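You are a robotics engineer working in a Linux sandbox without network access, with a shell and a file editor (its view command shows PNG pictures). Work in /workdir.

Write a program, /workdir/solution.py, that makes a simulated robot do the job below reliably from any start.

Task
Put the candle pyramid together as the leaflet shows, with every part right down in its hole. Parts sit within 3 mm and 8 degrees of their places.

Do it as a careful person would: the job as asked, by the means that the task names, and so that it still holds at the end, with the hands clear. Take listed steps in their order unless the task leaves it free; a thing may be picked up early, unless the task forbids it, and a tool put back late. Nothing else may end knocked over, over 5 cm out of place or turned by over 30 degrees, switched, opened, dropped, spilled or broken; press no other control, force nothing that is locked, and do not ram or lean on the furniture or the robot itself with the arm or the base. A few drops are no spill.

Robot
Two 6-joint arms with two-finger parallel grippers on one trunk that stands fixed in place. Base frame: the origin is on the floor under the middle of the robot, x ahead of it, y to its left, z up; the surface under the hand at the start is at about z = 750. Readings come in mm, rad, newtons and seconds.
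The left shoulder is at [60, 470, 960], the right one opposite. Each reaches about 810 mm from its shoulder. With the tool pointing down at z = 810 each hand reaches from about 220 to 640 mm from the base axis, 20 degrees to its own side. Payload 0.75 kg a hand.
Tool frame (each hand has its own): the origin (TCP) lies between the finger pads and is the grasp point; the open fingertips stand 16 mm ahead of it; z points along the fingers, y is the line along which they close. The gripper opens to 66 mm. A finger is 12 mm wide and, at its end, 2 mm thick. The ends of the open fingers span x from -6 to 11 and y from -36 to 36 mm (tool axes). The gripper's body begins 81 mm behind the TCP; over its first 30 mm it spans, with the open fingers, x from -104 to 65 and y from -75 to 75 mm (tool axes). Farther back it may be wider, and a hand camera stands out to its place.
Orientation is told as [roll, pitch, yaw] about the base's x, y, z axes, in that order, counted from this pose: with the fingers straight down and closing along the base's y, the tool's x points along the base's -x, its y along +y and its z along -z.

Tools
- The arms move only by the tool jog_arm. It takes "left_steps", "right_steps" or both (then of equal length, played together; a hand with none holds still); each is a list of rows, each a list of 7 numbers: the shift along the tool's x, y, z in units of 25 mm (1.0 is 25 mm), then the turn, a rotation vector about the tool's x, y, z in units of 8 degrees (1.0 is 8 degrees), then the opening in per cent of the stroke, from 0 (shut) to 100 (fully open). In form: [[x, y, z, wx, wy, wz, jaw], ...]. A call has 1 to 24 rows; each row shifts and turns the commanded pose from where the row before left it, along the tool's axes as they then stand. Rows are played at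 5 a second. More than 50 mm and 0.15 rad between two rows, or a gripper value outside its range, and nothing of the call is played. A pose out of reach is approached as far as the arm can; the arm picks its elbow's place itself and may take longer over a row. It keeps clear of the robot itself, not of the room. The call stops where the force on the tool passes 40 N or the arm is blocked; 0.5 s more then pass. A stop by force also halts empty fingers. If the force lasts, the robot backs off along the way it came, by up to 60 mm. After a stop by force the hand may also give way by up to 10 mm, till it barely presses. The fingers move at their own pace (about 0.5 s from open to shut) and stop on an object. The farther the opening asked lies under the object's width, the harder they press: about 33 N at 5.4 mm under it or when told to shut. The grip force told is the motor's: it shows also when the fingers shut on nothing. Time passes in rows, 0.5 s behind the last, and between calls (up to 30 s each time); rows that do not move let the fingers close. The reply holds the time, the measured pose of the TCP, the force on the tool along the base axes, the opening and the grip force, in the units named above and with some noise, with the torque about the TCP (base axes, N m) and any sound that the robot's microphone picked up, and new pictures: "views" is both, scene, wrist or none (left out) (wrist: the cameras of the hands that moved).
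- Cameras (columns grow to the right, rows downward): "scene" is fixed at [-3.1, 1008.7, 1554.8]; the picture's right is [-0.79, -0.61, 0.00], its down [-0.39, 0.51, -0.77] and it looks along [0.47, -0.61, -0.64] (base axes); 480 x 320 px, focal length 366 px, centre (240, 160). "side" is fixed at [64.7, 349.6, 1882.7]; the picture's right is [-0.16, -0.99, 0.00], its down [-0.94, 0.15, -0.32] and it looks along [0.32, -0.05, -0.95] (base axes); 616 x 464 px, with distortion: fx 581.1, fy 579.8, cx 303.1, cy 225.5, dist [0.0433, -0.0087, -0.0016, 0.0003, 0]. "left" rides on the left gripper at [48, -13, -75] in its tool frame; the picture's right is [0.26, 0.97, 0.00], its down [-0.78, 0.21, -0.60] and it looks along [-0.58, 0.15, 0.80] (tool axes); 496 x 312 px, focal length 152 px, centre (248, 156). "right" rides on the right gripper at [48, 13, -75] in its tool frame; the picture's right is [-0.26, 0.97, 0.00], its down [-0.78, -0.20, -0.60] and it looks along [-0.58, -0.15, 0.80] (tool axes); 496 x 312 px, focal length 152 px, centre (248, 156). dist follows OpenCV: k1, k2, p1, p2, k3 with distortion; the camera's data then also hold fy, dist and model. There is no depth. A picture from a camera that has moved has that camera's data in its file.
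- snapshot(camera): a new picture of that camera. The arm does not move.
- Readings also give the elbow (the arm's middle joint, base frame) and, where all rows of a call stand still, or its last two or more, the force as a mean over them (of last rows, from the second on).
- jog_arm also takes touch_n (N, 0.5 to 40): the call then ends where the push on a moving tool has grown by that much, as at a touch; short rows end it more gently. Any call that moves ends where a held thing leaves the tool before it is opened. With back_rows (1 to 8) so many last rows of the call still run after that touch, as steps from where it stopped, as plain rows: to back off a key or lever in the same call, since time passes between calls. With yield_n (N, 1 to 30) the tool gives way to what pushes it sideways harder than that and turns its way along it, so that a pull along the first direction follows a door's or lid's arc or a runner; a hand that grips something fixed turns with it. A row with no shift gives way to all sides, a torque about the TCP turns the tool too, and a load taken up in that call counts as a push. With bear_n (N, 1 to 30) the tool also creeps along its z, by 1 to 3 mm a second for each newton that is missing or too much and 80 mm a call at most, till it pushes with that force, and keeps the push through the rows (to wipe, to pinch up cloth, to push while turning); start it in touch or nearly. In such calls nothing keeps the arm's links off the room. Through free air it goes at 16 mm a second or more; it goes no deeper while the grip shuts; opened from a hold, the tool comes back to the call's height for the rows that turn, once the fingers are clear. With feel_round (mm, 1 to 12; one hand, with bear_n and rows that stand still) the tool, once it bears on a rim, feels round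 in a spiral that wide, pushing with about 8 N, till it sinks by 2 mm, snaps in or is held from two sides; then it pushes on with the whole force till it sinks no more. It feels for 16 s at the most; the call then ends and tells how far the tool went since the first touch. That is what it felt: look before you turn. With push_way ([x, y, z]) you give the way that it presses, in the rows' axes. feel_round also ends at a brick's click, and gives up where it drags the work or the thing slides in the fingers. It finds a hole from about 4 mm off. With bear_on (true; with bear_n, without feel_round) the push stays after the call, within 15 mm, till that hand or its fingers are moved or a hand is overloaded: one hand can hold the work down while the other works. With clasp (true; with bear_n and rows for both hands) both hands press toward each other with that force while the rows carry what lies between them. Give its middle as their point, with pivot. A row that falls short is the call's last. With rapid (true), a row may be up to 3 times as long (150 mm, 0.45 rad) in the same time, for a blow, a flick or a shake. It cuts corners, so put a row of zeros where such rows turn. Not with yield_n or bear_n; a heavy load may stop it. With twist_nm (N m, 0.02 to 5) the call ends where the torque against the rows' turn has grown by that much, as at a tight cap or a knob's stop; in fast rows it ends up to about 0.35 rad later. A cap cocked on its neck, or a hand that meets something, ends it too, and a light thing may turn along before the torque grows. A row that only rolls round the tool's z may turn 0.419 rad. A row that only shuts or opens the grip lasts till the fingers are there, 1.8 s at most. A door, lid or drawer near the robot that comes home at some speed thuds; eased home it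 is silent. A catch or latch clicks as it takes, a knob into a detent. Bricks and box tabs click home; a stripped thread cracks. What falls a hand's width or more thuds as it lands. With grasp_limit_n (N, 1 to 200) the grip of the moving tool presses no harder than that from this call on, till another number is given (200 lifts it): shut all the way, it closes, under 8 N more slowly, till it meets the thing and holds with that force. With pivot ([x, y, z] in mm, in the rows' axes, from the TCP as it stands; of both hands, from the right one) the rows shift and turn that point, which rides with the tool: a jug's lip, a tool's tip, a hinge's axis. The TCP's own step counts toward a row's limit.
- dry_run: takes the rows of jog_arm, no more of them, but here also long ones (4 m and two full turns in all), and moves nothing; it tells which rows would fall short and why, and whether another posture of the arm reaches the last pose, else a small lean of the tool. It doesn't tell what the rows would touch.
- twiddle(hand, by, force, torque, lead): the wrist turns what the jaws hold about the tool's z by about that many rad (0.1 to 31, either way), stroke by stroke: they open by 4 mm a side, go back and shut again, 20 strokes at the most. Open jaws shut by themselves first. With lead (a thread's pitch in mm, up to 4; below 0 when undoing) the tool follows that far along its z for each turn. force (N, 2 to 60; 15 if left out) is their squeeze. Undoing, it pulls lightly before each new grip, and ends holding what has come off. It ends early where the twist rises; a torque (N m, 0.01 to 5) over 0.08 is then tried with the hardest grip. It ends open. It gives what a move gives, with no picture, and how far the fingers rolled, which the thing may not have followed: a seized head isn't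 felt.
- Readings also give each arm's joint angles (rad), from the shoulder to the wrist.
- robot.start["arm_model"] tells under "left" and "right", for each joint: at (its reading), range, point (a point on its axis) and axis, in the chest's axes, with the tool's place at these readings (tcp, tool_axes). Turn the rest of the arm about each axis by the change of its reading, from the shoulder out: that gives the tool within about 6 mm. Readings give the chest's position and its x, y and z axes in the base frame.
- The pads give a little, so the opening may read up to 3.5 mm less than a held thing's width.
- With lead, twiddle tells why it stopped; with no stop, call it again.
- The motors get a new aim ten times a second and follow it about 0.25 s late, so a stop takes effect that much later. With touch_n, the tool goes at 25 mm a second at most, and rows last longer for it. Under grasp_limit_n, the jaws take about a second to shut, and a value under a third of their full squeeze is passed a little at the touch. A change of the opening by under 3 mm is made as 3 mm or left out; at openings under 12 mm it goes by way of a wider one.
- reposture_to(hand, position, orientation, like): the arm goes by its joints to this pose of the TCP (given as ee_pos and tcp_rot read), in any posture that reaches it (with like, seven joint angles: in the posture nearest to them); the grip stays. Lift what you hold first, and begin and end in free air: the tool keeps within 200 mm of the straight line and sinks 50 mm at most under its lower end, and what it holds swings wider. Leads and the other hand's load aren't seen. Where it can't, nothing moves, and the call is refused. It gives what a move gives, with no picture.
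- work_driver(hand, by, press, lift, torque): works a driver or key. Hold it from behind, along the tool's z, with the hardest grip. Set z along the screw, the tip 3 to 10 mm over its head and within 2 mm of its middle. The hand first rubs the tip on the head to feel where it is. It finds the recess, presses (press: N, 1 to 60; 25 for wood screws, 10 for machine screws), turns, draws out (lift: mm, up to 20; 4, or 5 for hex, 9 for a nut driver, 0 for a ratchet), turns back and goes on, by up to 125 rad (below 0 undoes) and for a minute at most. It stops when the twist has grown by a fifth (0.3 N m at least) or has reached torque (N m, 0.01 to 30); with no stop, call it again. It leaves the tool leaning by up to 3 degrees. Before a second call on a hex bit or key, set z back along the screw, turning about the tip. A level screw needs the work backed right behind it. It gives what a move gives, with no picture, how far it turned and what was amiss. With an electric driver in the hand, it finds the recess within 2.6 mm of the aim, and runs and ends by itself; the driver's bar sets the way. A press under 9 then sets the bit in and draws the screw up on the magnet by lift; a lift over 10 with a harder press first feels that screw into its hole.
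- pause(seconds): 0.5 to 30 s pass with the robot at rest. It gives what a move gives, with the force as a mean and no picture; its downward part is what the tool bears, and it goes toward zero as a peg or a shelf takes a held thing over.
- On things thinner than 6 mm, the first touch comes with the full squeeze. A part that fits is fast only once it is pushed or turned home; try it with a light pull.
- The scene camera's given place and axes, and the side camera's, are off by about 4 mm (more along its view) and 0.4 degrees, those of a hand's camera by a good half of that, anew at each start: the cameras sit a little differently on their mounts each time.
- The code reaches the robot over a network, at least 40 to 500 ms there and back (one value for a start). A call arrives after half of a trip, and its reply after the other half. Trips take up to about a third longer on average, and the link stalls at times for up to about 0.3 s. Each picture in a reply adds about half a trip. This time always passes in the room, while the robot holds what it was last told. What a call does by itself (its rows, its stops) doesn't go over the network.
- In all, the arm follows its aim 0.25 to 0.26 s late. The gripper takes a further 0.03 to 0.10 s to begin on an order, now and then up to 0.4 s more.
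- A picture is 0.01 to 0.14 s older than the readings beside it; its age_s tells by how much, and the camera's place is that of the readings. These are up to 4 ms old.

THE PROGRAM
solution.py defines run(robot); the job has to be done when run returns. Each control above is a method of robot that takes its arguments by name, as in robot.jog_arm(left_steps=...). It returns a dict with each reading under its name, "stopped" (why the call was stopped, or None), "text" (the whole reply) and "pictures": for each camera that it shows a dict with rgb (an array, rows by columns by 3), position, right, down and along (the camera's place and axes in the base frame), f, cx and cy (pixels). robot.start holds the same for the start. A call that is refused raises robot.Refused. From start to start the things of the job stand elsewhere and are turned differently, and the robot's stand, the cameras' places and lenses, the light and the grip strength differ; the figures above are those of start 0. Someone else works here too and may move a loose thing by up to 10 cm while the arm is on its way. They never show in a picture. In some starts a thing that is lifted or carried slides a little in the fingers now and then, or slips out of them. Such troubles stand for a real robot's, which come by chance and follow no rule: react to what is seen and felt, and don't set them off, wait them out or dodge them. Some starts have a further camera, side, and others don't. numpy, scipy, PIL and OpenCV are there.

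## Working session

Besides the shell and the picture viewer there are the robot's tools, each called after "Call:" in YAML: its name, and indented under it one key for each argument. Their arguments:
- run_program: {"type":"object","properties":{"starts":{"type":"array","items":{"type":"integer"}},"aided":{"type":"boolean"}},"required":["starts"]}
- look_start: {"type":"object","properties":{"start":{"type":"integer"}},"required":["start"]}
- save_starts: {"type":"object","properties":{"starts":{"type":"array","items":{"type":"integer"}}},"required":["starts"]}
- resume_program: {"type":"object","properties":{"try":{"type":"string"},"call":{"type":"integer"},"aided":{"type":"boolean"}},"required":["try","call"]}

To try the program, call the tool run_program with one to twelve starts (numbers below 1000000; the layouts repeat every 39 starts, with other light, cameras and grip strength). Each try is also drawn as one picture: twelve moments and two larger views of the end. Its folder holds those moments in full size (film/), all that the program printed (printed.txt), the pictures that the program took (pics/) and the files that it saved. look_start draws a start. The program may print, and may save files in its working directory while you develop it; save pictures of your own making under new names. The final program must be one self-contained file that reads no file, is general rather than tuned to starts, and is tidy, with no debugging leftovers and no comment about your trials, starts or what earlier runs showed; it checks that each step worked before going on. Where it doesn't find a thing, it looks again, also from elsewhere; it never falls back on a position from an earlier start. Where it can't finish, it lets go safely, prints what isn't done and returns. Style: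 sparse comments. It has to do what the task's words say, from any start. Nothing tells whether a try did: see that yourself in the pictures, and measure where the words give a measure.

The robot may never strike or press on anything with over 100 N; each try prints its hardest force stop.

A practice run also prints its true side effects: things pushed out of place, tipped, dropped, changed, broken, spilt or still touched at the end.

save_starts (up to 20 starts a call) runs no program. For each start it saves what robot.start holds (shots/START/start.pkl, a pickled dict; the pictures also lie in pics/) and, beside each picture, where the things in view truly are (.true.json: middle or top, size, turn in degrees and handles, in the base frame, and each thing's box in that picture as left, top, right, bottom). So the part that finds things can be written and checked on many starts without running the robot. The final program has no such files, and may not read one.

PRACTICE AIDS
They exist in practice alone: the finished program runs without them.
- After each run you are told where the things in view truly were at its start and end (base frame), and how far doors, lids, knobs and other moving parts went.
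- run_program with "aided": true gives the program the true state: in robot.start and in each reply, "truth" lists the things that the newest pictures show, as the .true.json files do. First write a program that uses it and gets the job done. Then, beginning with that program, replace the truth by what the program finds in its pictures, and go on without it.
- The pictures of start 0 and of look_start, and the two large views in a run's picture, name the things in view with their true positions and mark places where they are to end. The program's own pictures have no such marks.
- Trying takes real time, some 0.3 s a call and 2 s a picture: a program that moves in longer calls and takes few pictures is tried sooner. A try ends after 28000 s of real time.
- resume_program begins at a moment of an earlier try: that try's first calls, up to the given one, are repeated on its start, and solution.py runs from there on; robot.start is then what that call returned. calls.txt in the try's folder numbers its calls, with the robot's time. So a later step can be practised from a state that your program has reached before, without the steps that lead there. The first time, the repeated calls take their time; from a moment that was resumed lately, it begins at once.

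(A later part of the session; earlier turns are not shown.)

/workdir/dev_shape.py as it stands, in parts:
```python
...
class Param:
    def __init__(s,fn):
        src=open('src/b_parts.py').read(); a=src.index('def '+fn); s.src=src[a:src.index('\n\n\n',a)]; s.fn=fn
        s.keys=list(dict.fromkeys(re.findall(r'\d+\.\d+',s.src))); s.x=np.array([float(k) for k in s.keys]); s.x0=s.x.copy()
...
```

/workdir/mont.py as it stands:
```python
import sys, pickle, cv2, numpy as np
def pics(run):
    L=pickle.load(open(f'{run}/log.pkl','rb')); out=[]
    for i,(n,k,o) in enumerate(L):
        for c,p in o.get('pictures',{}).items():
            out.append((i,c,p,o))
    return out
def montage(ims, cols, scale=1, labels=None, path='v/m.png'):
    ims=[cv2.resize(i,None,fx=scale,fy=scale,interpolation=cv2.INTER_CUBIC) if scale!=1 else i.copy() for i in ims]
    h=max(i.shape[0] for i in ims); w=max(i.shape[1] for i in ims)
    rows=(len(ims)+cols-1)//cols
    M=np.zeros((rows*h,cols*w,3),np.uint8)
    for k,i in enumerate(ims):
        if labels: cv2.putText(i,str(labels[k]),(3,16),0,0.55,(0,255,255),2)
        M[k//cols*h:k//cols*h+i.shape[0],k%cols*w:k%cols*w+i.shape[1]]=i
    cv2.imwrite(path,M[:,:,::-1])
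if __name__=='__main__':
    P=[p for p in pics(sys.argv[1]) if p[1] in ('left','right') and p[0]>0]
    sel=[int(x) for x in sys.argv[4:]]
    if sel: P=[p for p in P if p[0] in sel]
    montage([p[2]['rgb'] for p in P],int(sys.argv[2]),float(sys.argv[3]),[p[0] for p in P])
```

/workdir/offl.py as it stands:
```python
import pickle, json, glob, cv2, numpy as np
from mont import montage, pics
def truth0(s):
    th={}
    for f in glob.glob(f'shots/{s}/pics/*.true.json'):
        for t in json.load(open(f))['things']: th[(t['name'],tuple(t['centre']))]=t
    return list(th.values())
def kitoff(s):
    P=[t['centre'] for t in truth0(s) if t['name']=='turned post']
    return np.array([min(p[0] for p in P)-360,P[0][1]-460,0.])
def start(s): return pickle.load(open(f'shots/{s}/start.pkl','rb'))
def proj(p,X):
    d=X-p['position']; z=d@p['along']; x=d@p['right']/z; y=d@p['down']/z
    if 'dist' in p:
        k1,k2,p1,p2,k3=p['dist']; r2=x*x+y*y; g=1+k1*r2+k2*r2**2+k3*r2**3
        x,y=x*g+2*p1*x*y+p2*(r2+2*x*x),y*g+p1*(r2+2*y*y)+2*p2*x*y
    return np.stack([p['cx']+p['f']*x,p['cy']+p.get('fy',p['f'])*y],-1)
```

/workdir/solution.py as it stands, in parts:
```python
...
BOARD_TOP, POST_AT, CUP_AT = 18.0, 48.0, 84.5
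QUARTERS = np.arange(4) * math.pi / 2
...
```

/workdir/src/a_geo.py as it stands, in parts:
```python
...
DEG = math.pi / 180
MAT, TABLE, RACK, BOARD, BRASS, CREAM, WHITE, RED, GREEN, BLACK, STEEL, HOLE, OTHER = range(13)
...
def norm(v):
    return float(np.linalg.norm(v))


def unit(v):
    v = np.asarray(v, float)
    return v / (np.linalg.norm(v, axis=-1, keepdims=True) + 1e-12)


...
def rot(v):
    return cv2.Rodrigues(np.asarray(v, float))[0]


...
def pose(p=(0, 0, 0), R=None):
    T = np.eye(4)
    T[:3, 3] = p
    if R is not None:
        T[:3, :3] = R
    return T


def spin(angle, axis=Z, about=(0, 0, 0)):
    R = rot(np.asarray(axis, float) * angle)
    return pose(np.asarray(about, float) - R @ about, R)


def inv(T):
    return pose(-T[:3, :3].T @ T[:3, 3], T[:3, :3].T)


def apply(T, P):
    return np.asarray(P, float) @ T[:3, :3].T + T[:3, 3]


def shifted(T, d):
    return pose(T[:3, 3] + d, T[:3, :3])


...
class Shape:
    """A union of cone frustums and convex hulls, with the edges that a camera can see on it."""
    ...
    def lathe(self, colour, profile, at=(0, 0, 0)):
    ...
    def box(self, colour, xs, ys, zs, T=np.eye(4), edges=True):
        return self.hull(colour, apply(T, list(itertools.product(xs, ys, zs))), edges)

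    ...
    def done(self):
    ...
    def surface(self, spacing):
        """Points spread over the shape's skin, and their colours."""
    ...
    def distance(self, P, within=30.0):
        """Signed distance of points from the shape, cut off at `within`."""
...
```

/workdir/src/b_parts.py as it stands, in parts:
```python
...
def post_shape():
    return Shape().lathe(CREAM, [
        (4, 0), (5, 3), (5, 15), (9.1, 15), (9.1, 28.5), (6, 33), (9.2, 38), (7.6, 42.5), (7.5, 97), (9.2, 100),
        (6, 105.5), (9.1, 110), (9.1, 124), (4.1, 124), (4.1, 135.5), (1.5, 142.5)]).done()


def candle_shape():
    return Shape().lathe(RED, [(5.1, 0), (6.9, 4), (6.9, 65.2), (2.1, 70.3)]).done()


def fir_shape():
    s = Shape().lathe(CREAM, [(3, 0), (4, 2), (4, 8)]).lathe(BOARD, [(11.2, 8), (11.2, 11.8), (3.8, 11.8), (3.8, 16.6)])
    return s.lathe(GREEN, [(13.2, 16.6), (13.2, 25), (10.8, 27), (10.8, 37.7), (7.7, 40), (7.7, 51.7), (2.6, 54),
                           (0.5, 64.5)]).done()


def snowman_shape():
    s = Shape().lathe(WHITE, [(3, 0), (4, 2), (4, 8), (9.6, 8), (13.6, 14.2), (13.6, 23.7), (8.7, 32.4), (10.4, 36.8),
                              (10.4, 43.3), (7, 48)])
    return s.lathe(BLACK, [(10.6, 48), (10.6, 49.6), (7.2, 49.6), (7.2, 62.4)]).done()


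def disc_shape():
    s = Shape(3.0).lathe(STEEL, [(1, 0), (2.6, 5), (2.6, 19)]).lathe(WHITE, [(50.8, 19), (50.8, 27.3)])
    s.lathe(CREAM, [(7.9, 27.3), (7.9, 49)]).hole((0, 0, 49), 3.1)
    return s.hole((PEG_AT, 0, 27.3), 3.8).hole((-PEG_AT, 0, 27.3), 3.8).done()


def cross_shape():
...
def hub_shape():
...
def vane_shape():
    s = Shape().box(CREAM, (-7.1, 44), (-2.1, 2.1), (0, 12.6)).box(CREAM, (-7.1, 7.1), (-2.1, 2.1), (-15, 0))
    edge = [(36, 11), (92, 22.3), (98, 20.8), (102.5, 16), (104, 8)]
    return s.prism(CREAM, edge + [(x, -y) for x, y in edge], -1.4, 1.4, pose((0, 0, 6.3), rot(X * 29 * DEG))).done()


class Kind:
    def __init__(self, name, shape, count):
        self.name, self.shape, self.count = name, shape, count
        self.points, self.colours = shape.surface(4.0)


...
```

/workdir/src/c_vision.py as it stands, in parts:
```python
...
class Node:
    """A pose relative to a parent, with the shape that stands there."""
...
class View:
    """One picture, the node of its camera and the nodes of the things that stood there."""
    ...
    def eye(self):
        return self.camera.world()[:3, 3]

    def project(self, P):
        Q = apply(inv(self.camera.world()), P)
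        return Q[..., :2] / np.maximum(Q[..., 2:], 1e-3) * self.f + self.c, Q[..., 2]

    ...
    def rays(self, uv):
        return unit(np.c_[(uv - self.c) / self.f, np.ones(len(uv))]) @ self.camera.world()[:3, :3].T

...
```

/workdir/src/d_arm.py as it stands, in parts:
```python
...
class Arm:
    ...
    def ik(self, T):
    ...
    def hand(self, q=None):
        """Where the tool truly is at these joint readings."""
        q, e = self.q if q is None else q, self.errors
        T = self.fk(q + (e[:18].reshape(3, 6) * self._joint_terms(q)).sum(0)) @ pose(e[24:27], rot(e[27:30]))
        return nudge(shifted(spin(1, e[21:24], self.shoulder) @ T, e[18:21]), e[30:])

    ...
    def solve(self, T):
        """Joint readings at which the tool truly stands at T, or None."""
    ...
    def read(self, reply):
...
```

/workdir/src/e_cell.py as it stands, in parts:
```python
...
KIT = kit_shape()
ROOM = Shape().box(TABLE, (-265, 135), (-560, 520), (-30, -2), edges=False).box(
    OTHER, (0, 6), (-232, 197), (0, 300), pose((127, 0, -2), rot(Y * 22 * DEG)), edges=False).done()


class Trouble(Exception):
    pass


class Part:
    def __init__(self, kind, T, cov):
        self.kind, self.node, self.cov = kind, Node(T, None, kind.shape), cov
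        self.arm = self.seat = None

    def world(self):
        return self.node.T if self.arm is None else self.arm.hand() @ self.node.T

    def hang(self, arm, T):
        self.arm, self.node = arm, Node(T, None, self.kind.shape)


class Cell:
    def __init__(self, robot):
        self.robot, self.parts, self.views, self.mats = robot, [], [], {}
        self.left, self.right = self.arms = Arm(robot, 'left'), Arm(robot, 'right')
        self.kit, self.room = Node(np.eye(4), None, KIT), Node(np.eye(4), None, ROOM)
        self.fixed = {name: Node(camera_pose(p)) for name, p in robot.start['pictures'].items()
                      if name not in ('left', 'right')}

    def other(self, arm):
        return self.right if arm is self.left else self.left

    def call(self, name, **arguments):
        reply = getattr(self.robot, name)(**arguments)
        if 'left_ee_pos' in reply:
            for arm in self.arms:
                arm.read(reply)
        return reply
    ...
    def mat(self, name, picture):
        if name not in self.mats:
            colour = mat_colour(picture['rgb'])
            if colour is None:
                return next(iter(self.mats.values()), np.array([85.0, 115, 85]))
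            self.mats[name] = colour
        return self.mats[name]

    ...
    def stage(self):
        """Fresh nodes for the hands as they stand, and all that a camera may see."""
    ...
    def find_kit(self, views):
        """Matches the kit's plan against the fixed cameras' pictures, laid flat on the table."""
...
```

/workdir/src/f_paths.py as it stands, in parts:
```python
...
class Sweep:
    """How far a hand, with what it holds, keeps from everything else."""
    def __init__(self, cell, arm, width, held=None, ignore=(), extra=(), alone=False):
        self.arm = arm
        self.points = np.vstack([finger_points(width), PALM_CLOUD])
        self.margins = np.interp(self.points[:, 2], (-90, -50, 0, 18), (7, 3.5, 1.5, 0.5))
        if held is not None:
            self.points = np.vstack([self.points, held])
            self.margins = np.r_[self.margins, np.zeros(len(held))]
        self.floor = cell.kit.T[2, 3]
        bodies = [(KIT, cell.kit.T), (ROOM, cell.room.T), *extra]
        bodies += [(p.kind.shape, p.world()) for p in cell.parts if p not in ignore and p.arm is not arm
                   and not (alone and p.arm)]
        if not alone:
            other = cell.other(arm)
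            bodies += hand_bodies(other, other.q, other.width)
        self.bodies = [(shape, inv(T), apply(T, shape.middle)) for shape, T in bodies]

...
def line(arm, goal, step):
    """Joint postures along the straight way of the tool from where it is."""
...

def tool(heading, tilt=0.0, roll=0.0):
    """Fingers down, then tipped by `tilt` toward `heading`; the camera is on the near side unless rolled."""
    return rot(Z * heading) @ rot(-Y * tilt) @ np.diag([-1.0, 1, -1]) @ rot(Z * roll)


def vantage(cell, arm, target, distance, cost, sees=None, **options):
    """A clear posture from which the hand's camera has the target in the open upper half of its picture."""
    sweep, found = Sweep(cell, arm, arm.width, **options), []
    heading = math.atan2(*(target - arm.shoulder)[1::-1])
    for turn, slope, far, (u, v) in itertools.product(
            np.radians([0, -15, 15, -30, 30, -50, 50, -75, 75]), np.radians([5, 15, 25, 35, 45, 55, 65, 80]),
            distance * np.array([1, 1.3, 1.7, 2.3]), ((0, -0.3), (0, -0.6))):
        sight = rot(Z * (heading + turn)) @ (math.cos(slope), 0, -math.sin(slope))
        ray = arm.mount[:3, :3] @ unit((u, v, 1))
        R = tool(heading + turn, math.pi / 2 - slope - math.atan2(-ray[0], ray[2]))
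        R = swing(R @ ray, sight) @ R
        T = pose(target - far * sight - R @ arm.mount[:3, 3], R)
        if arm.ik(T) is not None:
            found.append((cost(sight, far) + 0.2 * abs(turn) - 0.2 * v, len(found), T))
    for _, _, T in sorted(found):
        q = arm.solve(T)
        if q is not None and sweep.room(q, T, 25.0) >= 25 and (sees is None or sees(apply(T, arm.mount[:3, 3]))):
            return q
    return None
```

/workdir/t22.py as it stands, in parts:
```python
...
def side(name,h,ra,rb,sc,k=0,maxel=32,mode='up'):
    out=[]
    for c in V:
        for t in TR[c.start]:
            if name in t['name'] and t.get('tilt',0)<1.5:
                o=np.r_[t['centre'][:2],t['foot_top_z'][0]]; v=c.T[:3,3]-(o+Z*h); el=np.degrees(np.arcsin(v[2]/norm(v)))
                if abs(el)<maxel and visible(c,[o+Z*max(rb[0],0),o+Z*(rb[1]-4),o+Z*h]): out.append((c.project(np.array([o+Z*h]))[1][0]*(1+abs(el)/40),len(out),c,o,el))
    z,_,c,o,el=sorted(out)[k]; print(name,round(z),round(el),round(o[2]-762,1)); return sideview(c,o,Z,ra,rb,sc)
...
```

```bash
cd /workdir && python3 - <<'E'
s=open('src/b_parts.py').read()
a=s.index('class Kind')
s=s[:a]+'''PAD = np.array([2.5, 0, 10])


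def tool(heading, tilt=0.0):
    """Fingers down, then tipped by `tilt` toward `heading`; the camera is on the near side."""
    return rot(Z * heading) @ rot(-Y * tilt) @ np.diag([-1.0, 1, -1])


class Grasp:
    """The tool's pose on a part, the part's width there and how little that hold is liked."""

    def __init__(self, at, heading, tilt, width, cost):
        self.T, self.width, self.cost = pose(at, tool(heading, tilt * DEG)) @ pose(-PAD), width, cost


def round_grasps(*places, best=20):
    return [Grasp((0, 0, h), 0, tilt, width, cost + abs(tilt - best) / 30 + 1.5 * (tilt < 0))
            for h, width, cost, steepest, flattest in places for tilt in range(-140, 141, 10)
            if steepest <= abs(tilt) <= flattest]


class Kind:
    """A sort of part. Its origin is the tip that goes into a hole; `folds` is its symmetry, 0 if it is round."""

    def __init__(self, name, shape, count, folds, key, rests, holders, grasps):
        self.name, self.shape, self.count, self.folds, self.key = name, shape, count, folds, np.array(key, float)
        self.rests, self.holders, self.grasps = [rot(np.array(r) * DEG) for r in rests], holders, grasps
        self.points = shape.surface(4.0)[0]
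        skin, colours = shape.surface(2.0)
        pick = np.random.default_rng(0).permutation(len(skin))[:170]
        self.skin, self.colours = skin[pick], colours[pick]
        self.normals = unit(np.stack([shape.distance(self.skin + d) - shape.distance(self.skin - d)
                                      for d in 0.4 * np.eye(3)], 1))
        self.colour = np.bincount(colours).argmax()

    def spins(self):
        return np.arange(self.folds or 24) * 2 * math.pi / (self.folds or 24)


def tipped(*angles):
    return [(0, a, 0) for a in angles]


RACK_X = (-165, -85, -5, 75)
DISC = Kind('snow disc', disc_shape(), 1, 0, (0, 0, 25), tipped(0, 21, 35, 153), [(pose((-170.2, -135, 0)), 19)],
            round_grasps((40, 15.8, 0, 0, 50), best=10))
FIR = Kind('fir', fir_shape(), 1, 0, (0, 0, 30), tipped(0, 101), [(pose((-192.8, 15.2 + y, -0.6)), 8) for y in (22, -22)],
           round_grasps((35.5, 21.6, 0, 0, 100), (48.5, 15.4, 0.3, 0, 100), (22, 26.4, 1, 50, 110)))
SNOWMAN = Kind('snowman', snowman_shape(), 1, 0, (0, 0, 22), tipped(0, 95), FIR.holders,
               round_grasps((44, 20.8, 0, 0, 40), (58.5, 14.4, 0.4, 0, 90), (20, 27.2, 1, 40, 110)))
POST = Kind('post', post_shape(), 4, 0, (0, 0, 70), tipped(0, 90), [(pose((x, 170, 4.6)), 15) for x in RACK_X],
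            round_grasps((118, 18.2, 0, 0, 90), (75, 15, 0.6, 20, 110)))
CROSS = Kind('cross frame', cross_shape(), 1, 4, (0, 0, 8), tipped(0), [], [
    Grasp(rot(Z * a) @ (r, 0, 10.5), a + heading, tilt, width, cost + abs(tilt - 5) / 30)
    for a, r, width, cost in ((0, 0, 48, 0), (math.pi / 4, 38, 24.4, 0.8)) for heading in (0, math.pi)[:1 + (r > 0)]
    for tilt in range(-20, 51, 10)])
CANDLE = Kind('candle', candle_shape(), 4, 0, (0, 0, 40), tipped(0, 90), [(pose((x, -245, 0)), 16) for x in RACK_X],
              round_grasps((59, 13.8, 0, 0, 90), (67, 13.8, 0.8, 0, 30), (42, 13.8, 0.5, 20, 110)))
HUB = Kind('hub shaft', hub_shape(), 1, 0, (0, 0, 137), tipped(0, 78, 90, 139), [(pose((64.5, -175.1, -0.5)), 30)],
           round_grasps((159, 14.2, 0, 0, 70), (112, 18.8, 1.5, 90, 140), best=25))
VANE = Kind('vane', vane_shape(), 6, 1, (72, 0, 6), [(roll, 0, 0) for roll in (0, -29, -70, 70, 151, 180)],
            [(pose((x, y, 16.2), rot(Z * math.copysign(math.pi / 2, y)) @ rot(Y * 3.5 * DEG)), 14)
             for x, y in [(-185.3 + 89.6 * i, 255) for i in range(2)] + [(-185 + 84.7 * i, -315.2) for i in range(4)]],
            [Grasp((x, 0, 10.5), heading, tilt, 4.2, cost + abs(tilt - 10) / 30 + (tilt < 0))
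             for x, cost in ((10, 0), (23, 0.4)) for heading in (0, math.pi) for tilt in range(-50, 61, 10)])
KINDS = DISC, CROSS, HUB, VANE, POST, SNOWMAN, FIR, CANDLE
'''
open('src/b_parts.py','w').write(s)

s=open('src/f_paths.py').read()
a=s.index('def tool('); b=s.index('def vantage')
s=s[:a]+s[b:]
open('src/f_paths.py','w').write(s)

s=open('src/e_cell.py').read()
a=s.index('class Part:'); b=s.index('class Cell:')
s=s[:a]+'''class Part:
    """A part that lies loose, hangs in an arm's hand or sits in a seat."""

    def __init__(self, kind, T, cov):
        self.kind, self.node, self.cov = kind, Node(T, None, kind.shape), cov
        self.arm = self.seat = None

    def world(self):
        return self.node.world() if self.arm is None else self.arm.hand() @ self.node.T

    def put(self, T, cov, arm=None, seat=None):
        self.arm, self.seat, self.cov = arm, seat, cov
        self.node.parent = seat.on.node if seat and seat.on else None
        frame = arm.hand() if arm else self.node.parent.world() if self.node.parent else np.eye(4)
        self.node.T = inv(frame) @ T


class Seat:
    """A place for a part, in the room or on another part, and how deep the part goes in there."""

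    def __init__(self, kind, T, depth, on=None):
        self.kind, self.T, self.depth, self.on = kind, T, depth, on

    def world(self):
        return self.on.world() @ self.T if self.on else self.T


'''+s[b:]
s=s.replace("ROOM = Shape().box(TABLE, (-265, 135), (-560, 520), (-30, -2), edges=False).box(\n    OTHER, (0, 6), (-232, 197), (0, 300), pose((127, 0, -2)","ROOM = Shape().box(TABLE, (-265, 135), (-560, 520), (-40, -12), edges=False).box(\n    OTHER, (0, 6), (-232, 197), (-10, 300), pose((127, 0, -2)")
open('src/e_cell.py','w').write(s)
E
cat > t26.py <<'E'
exec(open('dev.py').read())
ims=[]
for s,name in ((14,'scene'),(14,'side'),(0,'side')):
    st=offl.start(s)
    if name not in st['pictures']: continue
    class Rb: start=st
    c=Cell(Rb); b=c.stage(); V=[View(p,c.fixed[n],c.mat(n,p),list(b)) for n,p in st['pictures'].items() if n in c.fixed]; c.find_kit(V)
    v=V[list(c.fixed).index(name)]; im=cv2.resize(v.rgb,None,fx=1.5,fy=1.5)
    for _,P,_ in ROOM.hulls:
        for a,b in itertools.combinations(P,2):
            if (np.abs(a-b)>15).sum()==1 or abs(norm(a-b)-310)<1: cv2.line(im,*[tuple((v.project(apply(c.kit.T,x))[0]*1.5).astype(int)) for x in (a,b)],(0,255,255),1)
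    ims.append(im)
montage(ims[:2],2)
E
python3 t26.py
```

```text
(no output)
```

View /workdir/v/m.png

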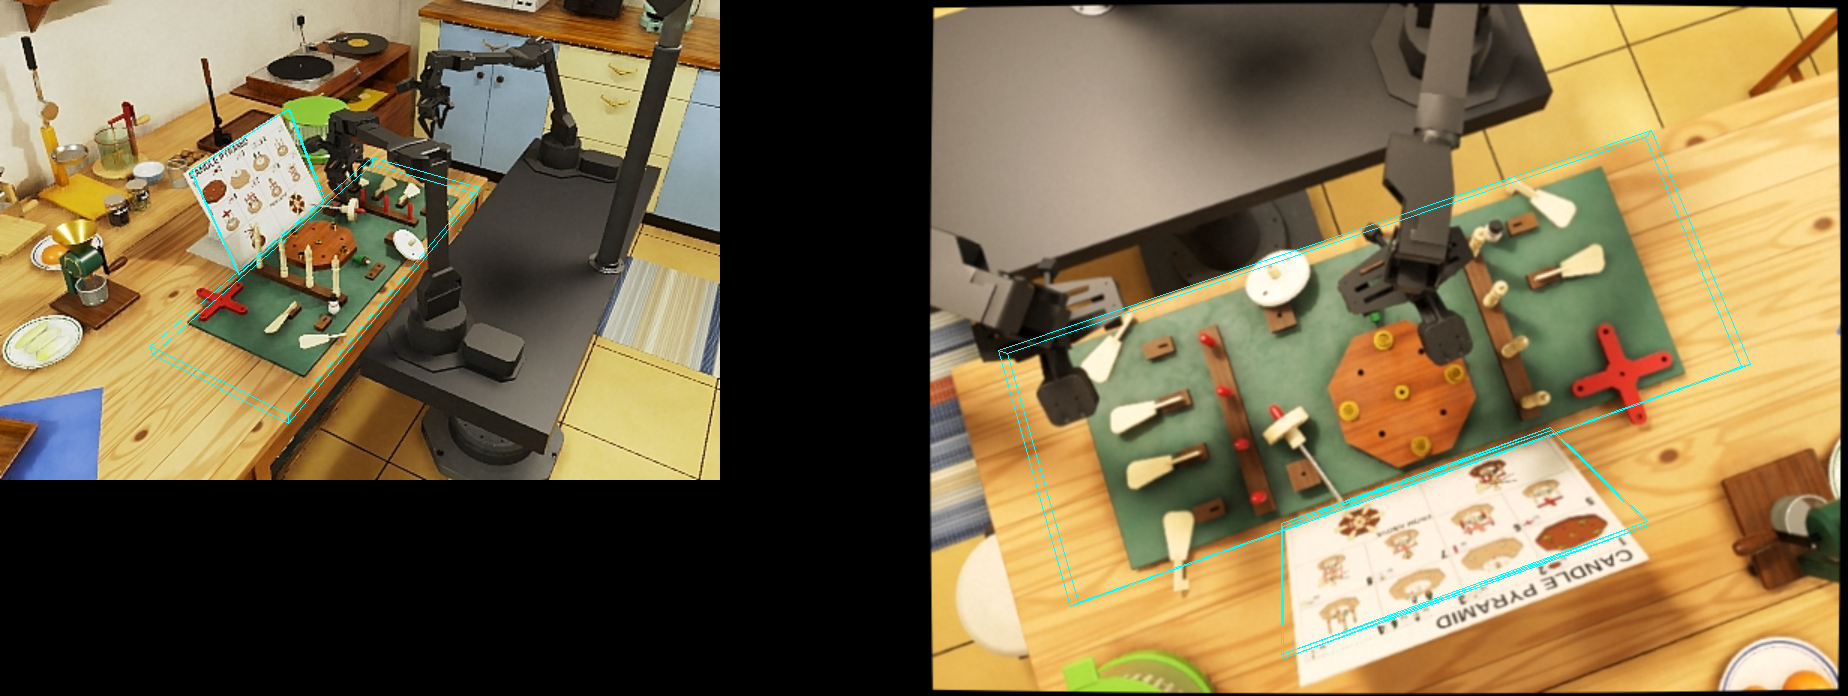

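```bash
cd /workdir && cat > t27.py <<'E'
exec(open('dev.py').read())
def setup(s):
    st=offl.start(s)
    class Rb: start=st
    c=Cell(Rb); b=c.stage(); V=[View(p,c.fixed[n],c.mat(n,p),list(b)) for n,p in st['pictures'].items() if n in c.fixed]; c.find_kit(V); return c,dict(zip(c.fixed,V))
if __name__=='__main__':
  c,V=setup(14)
  for name,pts in (('scene',[(361,360),(510,165),(547,438)]),('side',[(1551-924,88),(940-924,268)])):
    for p in pts:
        v=V[name]; r=v.rays(np.array([p])/1.5)[0]; print(name,(v.eye()+r*(833-v.eye()[2])/r[2]).round())
  ims=[]
  for s in (21,9,0,22):
    c,V=setup(s); v=V['scene']; im=cv2.resize(v.rgb,None,fx=1.5,fy=1.5)
    for _,P,_ in ROOM.hulls:
        for a,b in itertools.combinations(P,2):
            if (np.abs(a-b)>15).sum()==1 or abs(norm(a-b)-310)<1: cv2.line(im,*[tuple((v.project(apply(c.kit.T,x))[0]*1.5).astype(int)) for x in (a,b)],(0,255,255),1)
    m=(v.project(apply(c.kit.T,(0,0,60)))[0]*1.5).astype(int); ims.append(im[max(m[1]-160,0):m[1]+170,max(m[0]-200,0):m[0]+200])
  montage(ims,4)
E
python3 t27.py
```

```text
scene [165. 617. 833.]
scene [ 176. -363.  833.]
scene [-243.  614.  833.]
side [171. 605. 833.]
side [ 133. -328.  833.]
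```

View /workdir/v/m.png

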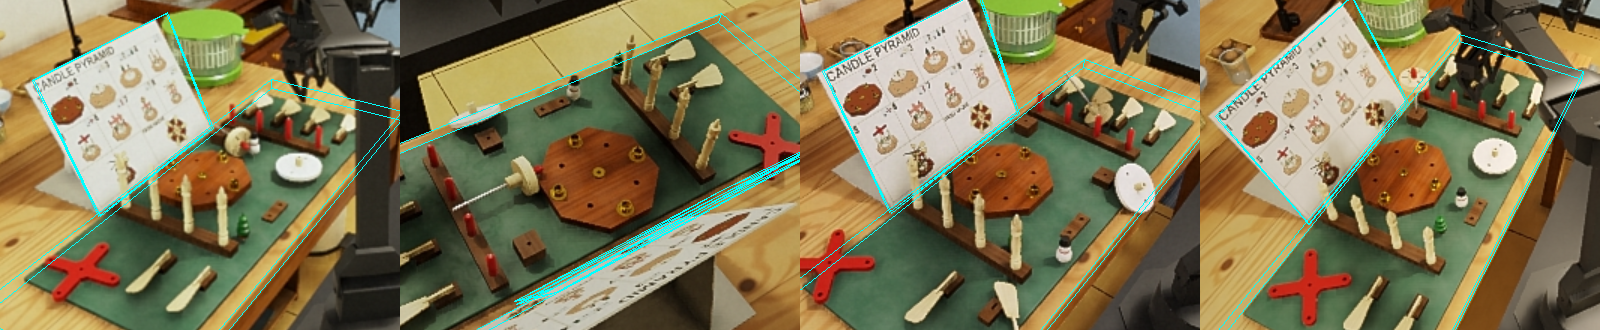

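```bash
cd /workdir && python3 - <<'E'
s=open('src/e_cell.py').read()
s=s.replace('''

class Trouble(Exception):''','''
STAND = Shape().box(OTHER, (-250, 172), (-620, 620), (-260, -126), edges=False).lathe(
    OTHER, [(85, -126), (85, 30)], (60, 470, 0)).lathe(OTHER, [(85, -126), (85, 30)], (60, -470, 0)).done()


class Trouble(Exception):''',1)
s=s.replace('''        self.fixed = {name''','''        self.stand = Node(pose(robot.start['chest position']), None, STAND)
        self.fixed = {name''')
open('src/e_cell.py','w').write(s)
s=open('src/f_paths.py').read()
s=s.replace("bodies = [(KIT, cell.kit.T), (ROOM, cell.room.T), *extra]","bodies = [(b.shape, b.T) for b in (cell.kit, cell.room, cell.stand)] + list(extra)")
s=s.replace("self.floor = cell.kit.T[2, 3]","self.floor = cell.kit.T[2, 3] - 12")
open('src/f_paths.py','w').write(s)
E
cat > src/h_plan.py <<'E'


# ---------------------------------------------------------------- choosing grasps

BACK_OFF, HOVER = 40.0, 16.0


def awkwardness(arm, q):
    near_limit = np.maximum(0.25 - np.minimum(q - arm.low, arm.high - q), 0).sum()
    return 6 * near_limit + 0.35 * abs(q[3]) + 0.12 * abs(q[5]) + 3 * max(0.75 - q[2], 0) + 2 * max(0.5 - q[4], 0)


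class Stance:
    """How an arm takes or leaves a part: the grasp, the part's pose, the opening and the clear way in and out."""

    def __init__(self, arm, grasp, T, opening, way, cost):
        self.arm, self.grasp, self.T, self.opening, self.way, self.cost = arm, grasp, T, opening, way, cost


class Site:
    """A pose of a part, with the stances that an arm has there. `rise` is how far the part is lifted out or lowered in."""

    def __init__(self, cell, arm, part, T, rise, spins=None, ignore=()):
        self.cell, self.arm, self.part, self.T, self.rise = cell, arm, part, T, rise
        self.spins, self.ignore = part.kind.spins() if spins is None else spins, [part, *ignore]
        self.sweeps, self.reached, self.best = {}, {}, {}

    def sweep(self, width, with_part):
        if (width, with_part) not in self.sweeps:
            extra = [(self.part.kind.shape, self.T)] if with_part else []
            self.sweeps[width, with_part] = Sweep(self.cell, self.arm, width, None, self.ignore, extra, alone=True)
        return self.sweeps[width, with_part]

    def reachable(self, grasp):
        if grasp not in self.reached:
            arm, found = self.arm, []
            for a in self.spins:
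                q = arm.ik(self.T @ spin(a) @ grasp.T)
                if q is not None and (q > arm.low).all() and (q < arm.high).all():
                    found.append((awkwardness(arm, q), a))
            self.reached[grasp] = sorted(found)
        return self.reached[grasp]

    def bound(self, grasp):
        found = self.reachable(grasp)
        return found[0][0] if found else math.inf

    def stance(self, grasp):
        if grasp not in self.best:
            best = None
            for cost, a in self.reachable(grasp):
                if best and cost >= best.cost:
                    break
                found = self.check(grasp, self.T @ spin(a), cost)
                if found and (best is None or found.cost < best.cost):
                    best = found
            self.best[grasp] = best
        return self.best[grasp]

    def room(self, sweep, hand, moves, enough):
        """The least room of the hand at these shifts of its pose; negative where the arm doesn't reach."""
        for move in moves:
            T = shifted(hand, move)
            q = self.arm.solve(T)
            enough = -9.0 if q is None else sweep.room(q, T, enough)
            if enough < 0:
                break
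        return enough

    def check(self, grasp, T, cost):
        hand = T @ grasp.T
        lifts = np.outer(np.linspace(0, self.rise, 2 + int(self.rise / 15)), Z)
        held = self.room(self.sweep(grasp.width, False), hand, lifts, 6.0)
        best = None
        for spare, extra in ((20, 0), (12, 0.5)) if held >= 0 else ():
            opening = min(grasp.width + spare, 66)
            for way in (-hand[:3, 2], unit(Z - hand[:3, 2]), Z):
                room = self.room(self.sweep(opening, True), hand, np.outer((0, 0.25, 0.6, 1), way * BACK_OFF), held)
                if room >= 0:
                    total = cost + extra + 3 * (1 - room / 6) ** 2
                    if best is None or total < best.cost:
                        best = Stance(self.arm, grasp, T, opening, way, total)
                    if room >= 2:
                        return best
        return best


def transfer(source, target, limit=math.inf):
    """The cheapest grasp that works at both sites: its cost and the two stances."""
    best = None
    bounds = [(g.cost + source.bound(g) + target.bound(g), k) for k, g in enumerate(source.part.kind.grasps)]
    for bound, k in sorted(bounds):
        if bound >= limit:
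            break
        grasp = source.part.kind.grasps[k]
        take = source.stance(grasp)
        leave = take and target.stance(grasp)
        if leave and grasp.cost + take.cost + leave.cost < limit:
            limit = grasp.cost + take.cost + leave.cost
            best = limit, take, leave
    return best


def seats_of(cell, kind, placed):
    """Where parts of this kind belong, given the parts that are home by kind."""
    K = cell.kit.T
    if kind is DISC:
        return [Seat(kind, K @ pose((0, 0, 4.4)), 19)]
    if kind in (FIR, SNOWMAN):
        return [Seat(kind, pose((x, 0, 19.3)), 8, placed[DISC]) for x in (PEG_AT, -PEG_AT)]
    if kind is POST:
        return [Seat(kind, K @ pose(apply(spin(a), (POST_AT, POST_AT, BOARD_TOP - 15))), 15) for a in QUARTERS]
    if kind is CROSS:
        return [Seat(kind, K @ pose((0, 0, 127)), 18.5)]
    if kind is CANDLE:
        return [Seat(kind, K @ pose(apply(spin(a), (CUP_AT, 0, 19.5))), 11.5) for a in QUARTERS]
    if kind is HUB:
        return [Seat(kind, K @ pose((0, 0, 36)), 101.5)]
    return [Seat(kind, spin(k * math.pi / 3) @ pose((SLOT_AT, 0, 146.2)), 15, placed[HUB]) for k in range(6)]
E
cat > t28.py <<'E'
exec(open('t27.py').read().split("if __name__")[0])
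def desc(st):
    g=st.grasp; R=(st.T@g.T)[:3,:3]; return 'h%d t%d hd%d'%(apply(g.T,PAD)[2],round(math.degrees(math.atan2(g.T[0,2],-g.T[2,2]))),round(math.degrees(math.atan2(R[1,2],R[0,2]))))
if __name__=='__main__':
 for s in (37,22,0,9,21):
  c,V=setup(s); K=c.kit.T; placed={}; print('start',s,K[:3,3].round())
  for k in (POST,CANDLE,VANE):
    for T,d in k.holders: c.parts.append(Part(k,K@T,None))
  for kind in (DISC,FIR,SNOWMAN,POST,CROSS,CANDLE,HUB,VANE):
    out=[]; t0=time.time(); S=seats_of(c,kind,placed); S=S[:1] if kind is FIR else S[1:] if kind is SNOWMAN else S
    for seat in S:
        p=next((p for p in c.parts if p.kind is kind and not p.seat),None)
        if p is None: p=Part(kind,np.eye(4),None); c.parts.append(p)
        site=Site(c,c.left,p,seat.world(),seat.depth+HOVER); ok=[x for x in (site.stance(g) for g in kind.grasps) if x]
        b=min(ok,key=lambda x:x.cost+x.grasp.cost) if ok else None
        out.append('%d(%.1f %s)'%(len(ok),b.cost+b.grasp.cost,desc(b)) if ok else 'NONE'); p.put(seat.world(),None,seat=seat); placed[kind]=p
    print(' ',kind.name,*out,'%.0fs'%(time.time()-t0))
E
python3 t28.py
```

```text
start 37 [523. 238. 762.]
  snow disc 11(0.6 h40 t10 hd-30) 3s
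  fir 27(0.0 h35 t20 hd-30) 2s
  snowman 31(0.0 h44 t20 hd-30) 3s
  post 27(0.0 h118 t20 hd-15) 32(0.0 h118 t20 hd-30) 33(0.0 h118 t20 hd-30) 23(0.0 h118 t20 hd-30) 7s
  cross frame 23(0.3 h10 t0 hd140) 1s
  candle 2(4.5 h67 t-10 hd-45) 33(0.3 h59 t20 hd-75) 34(0.1 h59 t20 hd-15) 34(1.2 h59 t20 hd45) 19s
  hub shaft 14(1.0 h159 t20 hd-30) 5s
  vane 18(0.7 h10 t10 hd0) 38(0.8 h10 t10 hd60) 30(0.7 h10 t-10 hd-60) 28(0.7 h10 t-10 hd0) 36(0.8 h10 t10 hd-120) 16(0.7 h10 t10 hd-60) 9s
start 22 [524. 289. 762.]
  snow disc 11(0.6 h40 t10 hd-15) 4s
  fir 28(0.0 h35 t20 hd-15) 2s
  snowman 31(0.1 h44 t20 hd-30) 3s
  post 28(0.0 h118 t20 hd-15) 32(0.0 h118 t20 hd-15) 32(0.0 h118 t20 hd-30) 30(0.0 h118 t20 hd-30) 6s
  cross frame 23(0.3 h10 t0 hd39) 1s
  candle 6(2.1 h59 t0 hd39) 33(0.3 h59 t20 hd-75) 34(0.1 h59 t20 hd-15) 36(0.4 h59 t20 hd75) 19s
  hub shaft 15(1.0 h159 t20 hd-15) 7s
  vane 20(0.7 h10 t10 hd0) 38(0.8 h10 t10 hd60) 32(0.7 h10 t-10 hd-60) 30(0.7 h10 t-10 hd0) 36(0.8 h10 t-10 hd60) 20(0.7 h10 t10 hd-60) 9s
start 0 [526. 342. 762.]
  snow disc 11(0.6 h40 t10 hd-15) 4s
  fir 28(0.0 h35 t20 hd-15) 2s
  snowman 31(0.0 h44 t20 hd-15) 2s
  post 28(0.0 h118 t20 hd-15) 32(0.0 h118 t20 hd-15) 32(0.1 h118 t20 hd-30) 32(0.0 h118 t20 hd-15) 6s
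  cross frame 23(0.3 h10 t0 hd-49) 1s
  candle 6(1.8 h59 t0 hd-49) 33(0.3 h59 t20 hd-75) 34(0.1 h59 t20 hd-15) 36(0.4 h59 t20 hd75) 18s
  hub shaft 15(0.9 h159 t20 hd-15) 6s
  vane 22(0.6 h10 t10 hd0) 38(0.8 h10 t10 hd60) 34(0.8 h10 t-10 hd-60) 30(0.7 h10 t-10 hd0) 36(0.8 h10 t-10 hd60) 22(0.7 h10 t10 hd-60) 8s
start 9 [572. 233. 762.]
  snow disc 11(0.6 h40 t10 hd-30) 2s
  fir 27(0.0 h35 t20 hd-30) 1s
  snowman 31(0.0 h44 t20 hd-30) 2s
  post 26(0.0 h118 t20 hd-15) 32(0.0 h118 t20 hd-15) 33(0.0 h118 t20 hd-30) 11(0.0 h118 t20 hd-30) 5s
  cross frame 23(0.4 h10 t0 hd49) 1s
  candle NONE 33(0.3 h59 t20 hd-75) 35(0.1 h59 t20 hd-15) 30(2.8 h59 t40 hd45) 13s
  hub shaft 12(1.0 h159 t20 hd-30) 4s
  vane 13(0.9 h10 t20 hd0) 8(1.7 h10 t30 hd60) 23(0.7 h10 t-10 hd-60) 23(0.7 h10 t-10 hd0) 1(5.2 h10 t-50 hd60) 11(1.0 h10 t20 hd-60) 5s
start 21 [570. 143. 762.]
  snow disc 10(1.0 h40 t10 hd-30) 1s
  fir 22(0.2 h35 t20 hd-30) 1s
  snowman 31(0.0 h44 t20 hd-30) 2s
  post 24(0.0 h118 t20 hd-30) 33(0.0 h118 t20 hd-30) 32(0.0 h118 t20 hd-45) 6(0.4 h118 t30 hd-30) 4s
  cross frame 20(1.0 h10 t-7 hd-45) 1s
  candle NONE 34(0.3 h59 t20 hd-75) 35(0.1 h59 t20 hd-15) 1(6.8 h42 t70 hd15) 9s
  hub shaft 10(1.1 h159 t30 hd-30) 2s
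  vane 8(1.4 h10 t30 hd0) NONE 18(0.7 h10 t-10 hd-60) 18(0.7 h10 t-10 hd0) NONE 6(1.3 h10 t30 hd-60) 3s
```

```bash
cd /workdir && cat > t29.py <<'E'
exec(open('t27.py').read().split("if __name__")[0])
c,V=setup(37); placed={}
for base in ((525,340),(525,290),(525,240),(505,250),(545,240),(575,240),(535,165),(505,185),(575,140)):
  c.kit.T=c.room.T=K=pose((*base,762)); c.parts=[]
  for kind in (DISC,POST,CROSS):
    for seat in seats_of(c,kind,placed): c.parts.append(Part(kind,seat.world(),None))
  out=[]
  for k in (0,3):
   for drop in (0,6):
    S=shifted(seats_of(c,CANDLE,placed)[k].world(),Z*drop); sw=Sweep(c,c.left,22,alone=True); best=(-99,)
    for h in (59,65):
      for t in range(-50,51,5):
        g=Grasp((0,0,h),0,t,14,0)
        for a in np.arange(36)*10*DEG:
            H=S@spin(a)@g.T; q=c.left.ik(H); q2=c.left.ik(shifted(H,Z*(20-drop)))
            if q is None or q2 is None or q2[2]<0.22 or (q<c.left.low).any() or (q>c.left.high).any(): continue
            r=sw.room(q,H,15)
            if r>best[0]: r=min(r,sw.room(q2,shifted(H,Z*(20-drop)),15)); best=max(best,(round(r,1),h,t,round(a/DEG),round(q2[2],2)))
    out.append(tuple(map(float,best)))
  print(base,round(norm(apply(K,(84.5,0,0))[:2]-(60,470))),*out)
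E
python3 t29.py
```

```text
(525, 340) 565 (6.2, 65.0, 10.0, 220.0, 0.55) (8.4, 65.0, 10.0, 200.0, 0.36) (15.0, 59.0, -50.0, 230.0, 1.42) (15.0, 59.0, -50.0, 230.0, 1.42)
(525, 290) 578 (5.9, 65.0, 5.0, 140.0, 0.36) (7.5, 65.0, 5.0, 220.0, 0.52) (15.0, 59.0, -50.0, 230.0, 1.2) (15.0, 59.0, -50.0, 230.0, 1.2)
(525, 240) 596 (5.6, 65.0, -5.0, 130.0, 0.68) (7.0, 65.0, 5.0, 310.0, 0.61) (15.0, 59.0, -50.0, 230.0, 0.9) (15.0, 59.0, -50.0, 230.0, 0.9)
(505, 250) 573 (6.2, 65.0, 10.0, 220.0, 0.46) (8.2, 65.0, 10.0, 210.0, 0.29) (15.0, 59.0, -50.0, 230.0, 1.07) (15.0, 59.0, -50.0, 230.0, 1.07)
(545, 240) 614 (3.1, 59.0, -5.0, 140.0, 0.34) (5.5, 65.0, -10.0, 130.0, 0.64) (15.0, 59.0, -50.0, 230.0, 0.76) (15.0, 59.0, -50.0, 230.0, 0.76)
(575, 240) 642 (-1.2, 65.0, -15.0, 140.0, 0.51) (3.4, 65.0, -15.0, 140.0, 0.51) (10.9, 65.0, 50.0, 40.0, 0.84) (11.7, 65.0, 50.0, 40.0, 0.84)
(535, 165) 637 (-1.2, 65.0, -15.0, 140.0, 0.63) (3.4, 65.0, -15.0, 140.0, 0.63) (4.5, 65.0, 45.0, 30.0, 0.76) (6.3, 65.0, -5.0, 130.0, 0.31)
(505, 185) 601 (5.6, 65.0, -5.0, 130.0, 0.61) (7.0, 65.0, 5.0, 310.0, 0.52) (11.9, 59.0, 40.0, 50.0, 0.56) (15.0, 65.0, 45.0, 50.0, 0.51)
(575, 140) 684 (-4.3, 65.0, 30.0, 310.0, 0.55) (-4.7, 65.0, -25.0, 160.0, 0.42) (-4.1, 65.0, 25.0, 350.0, 0.58) (-1.3, 65.0, 50.0, 20.0, 0.56)
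```

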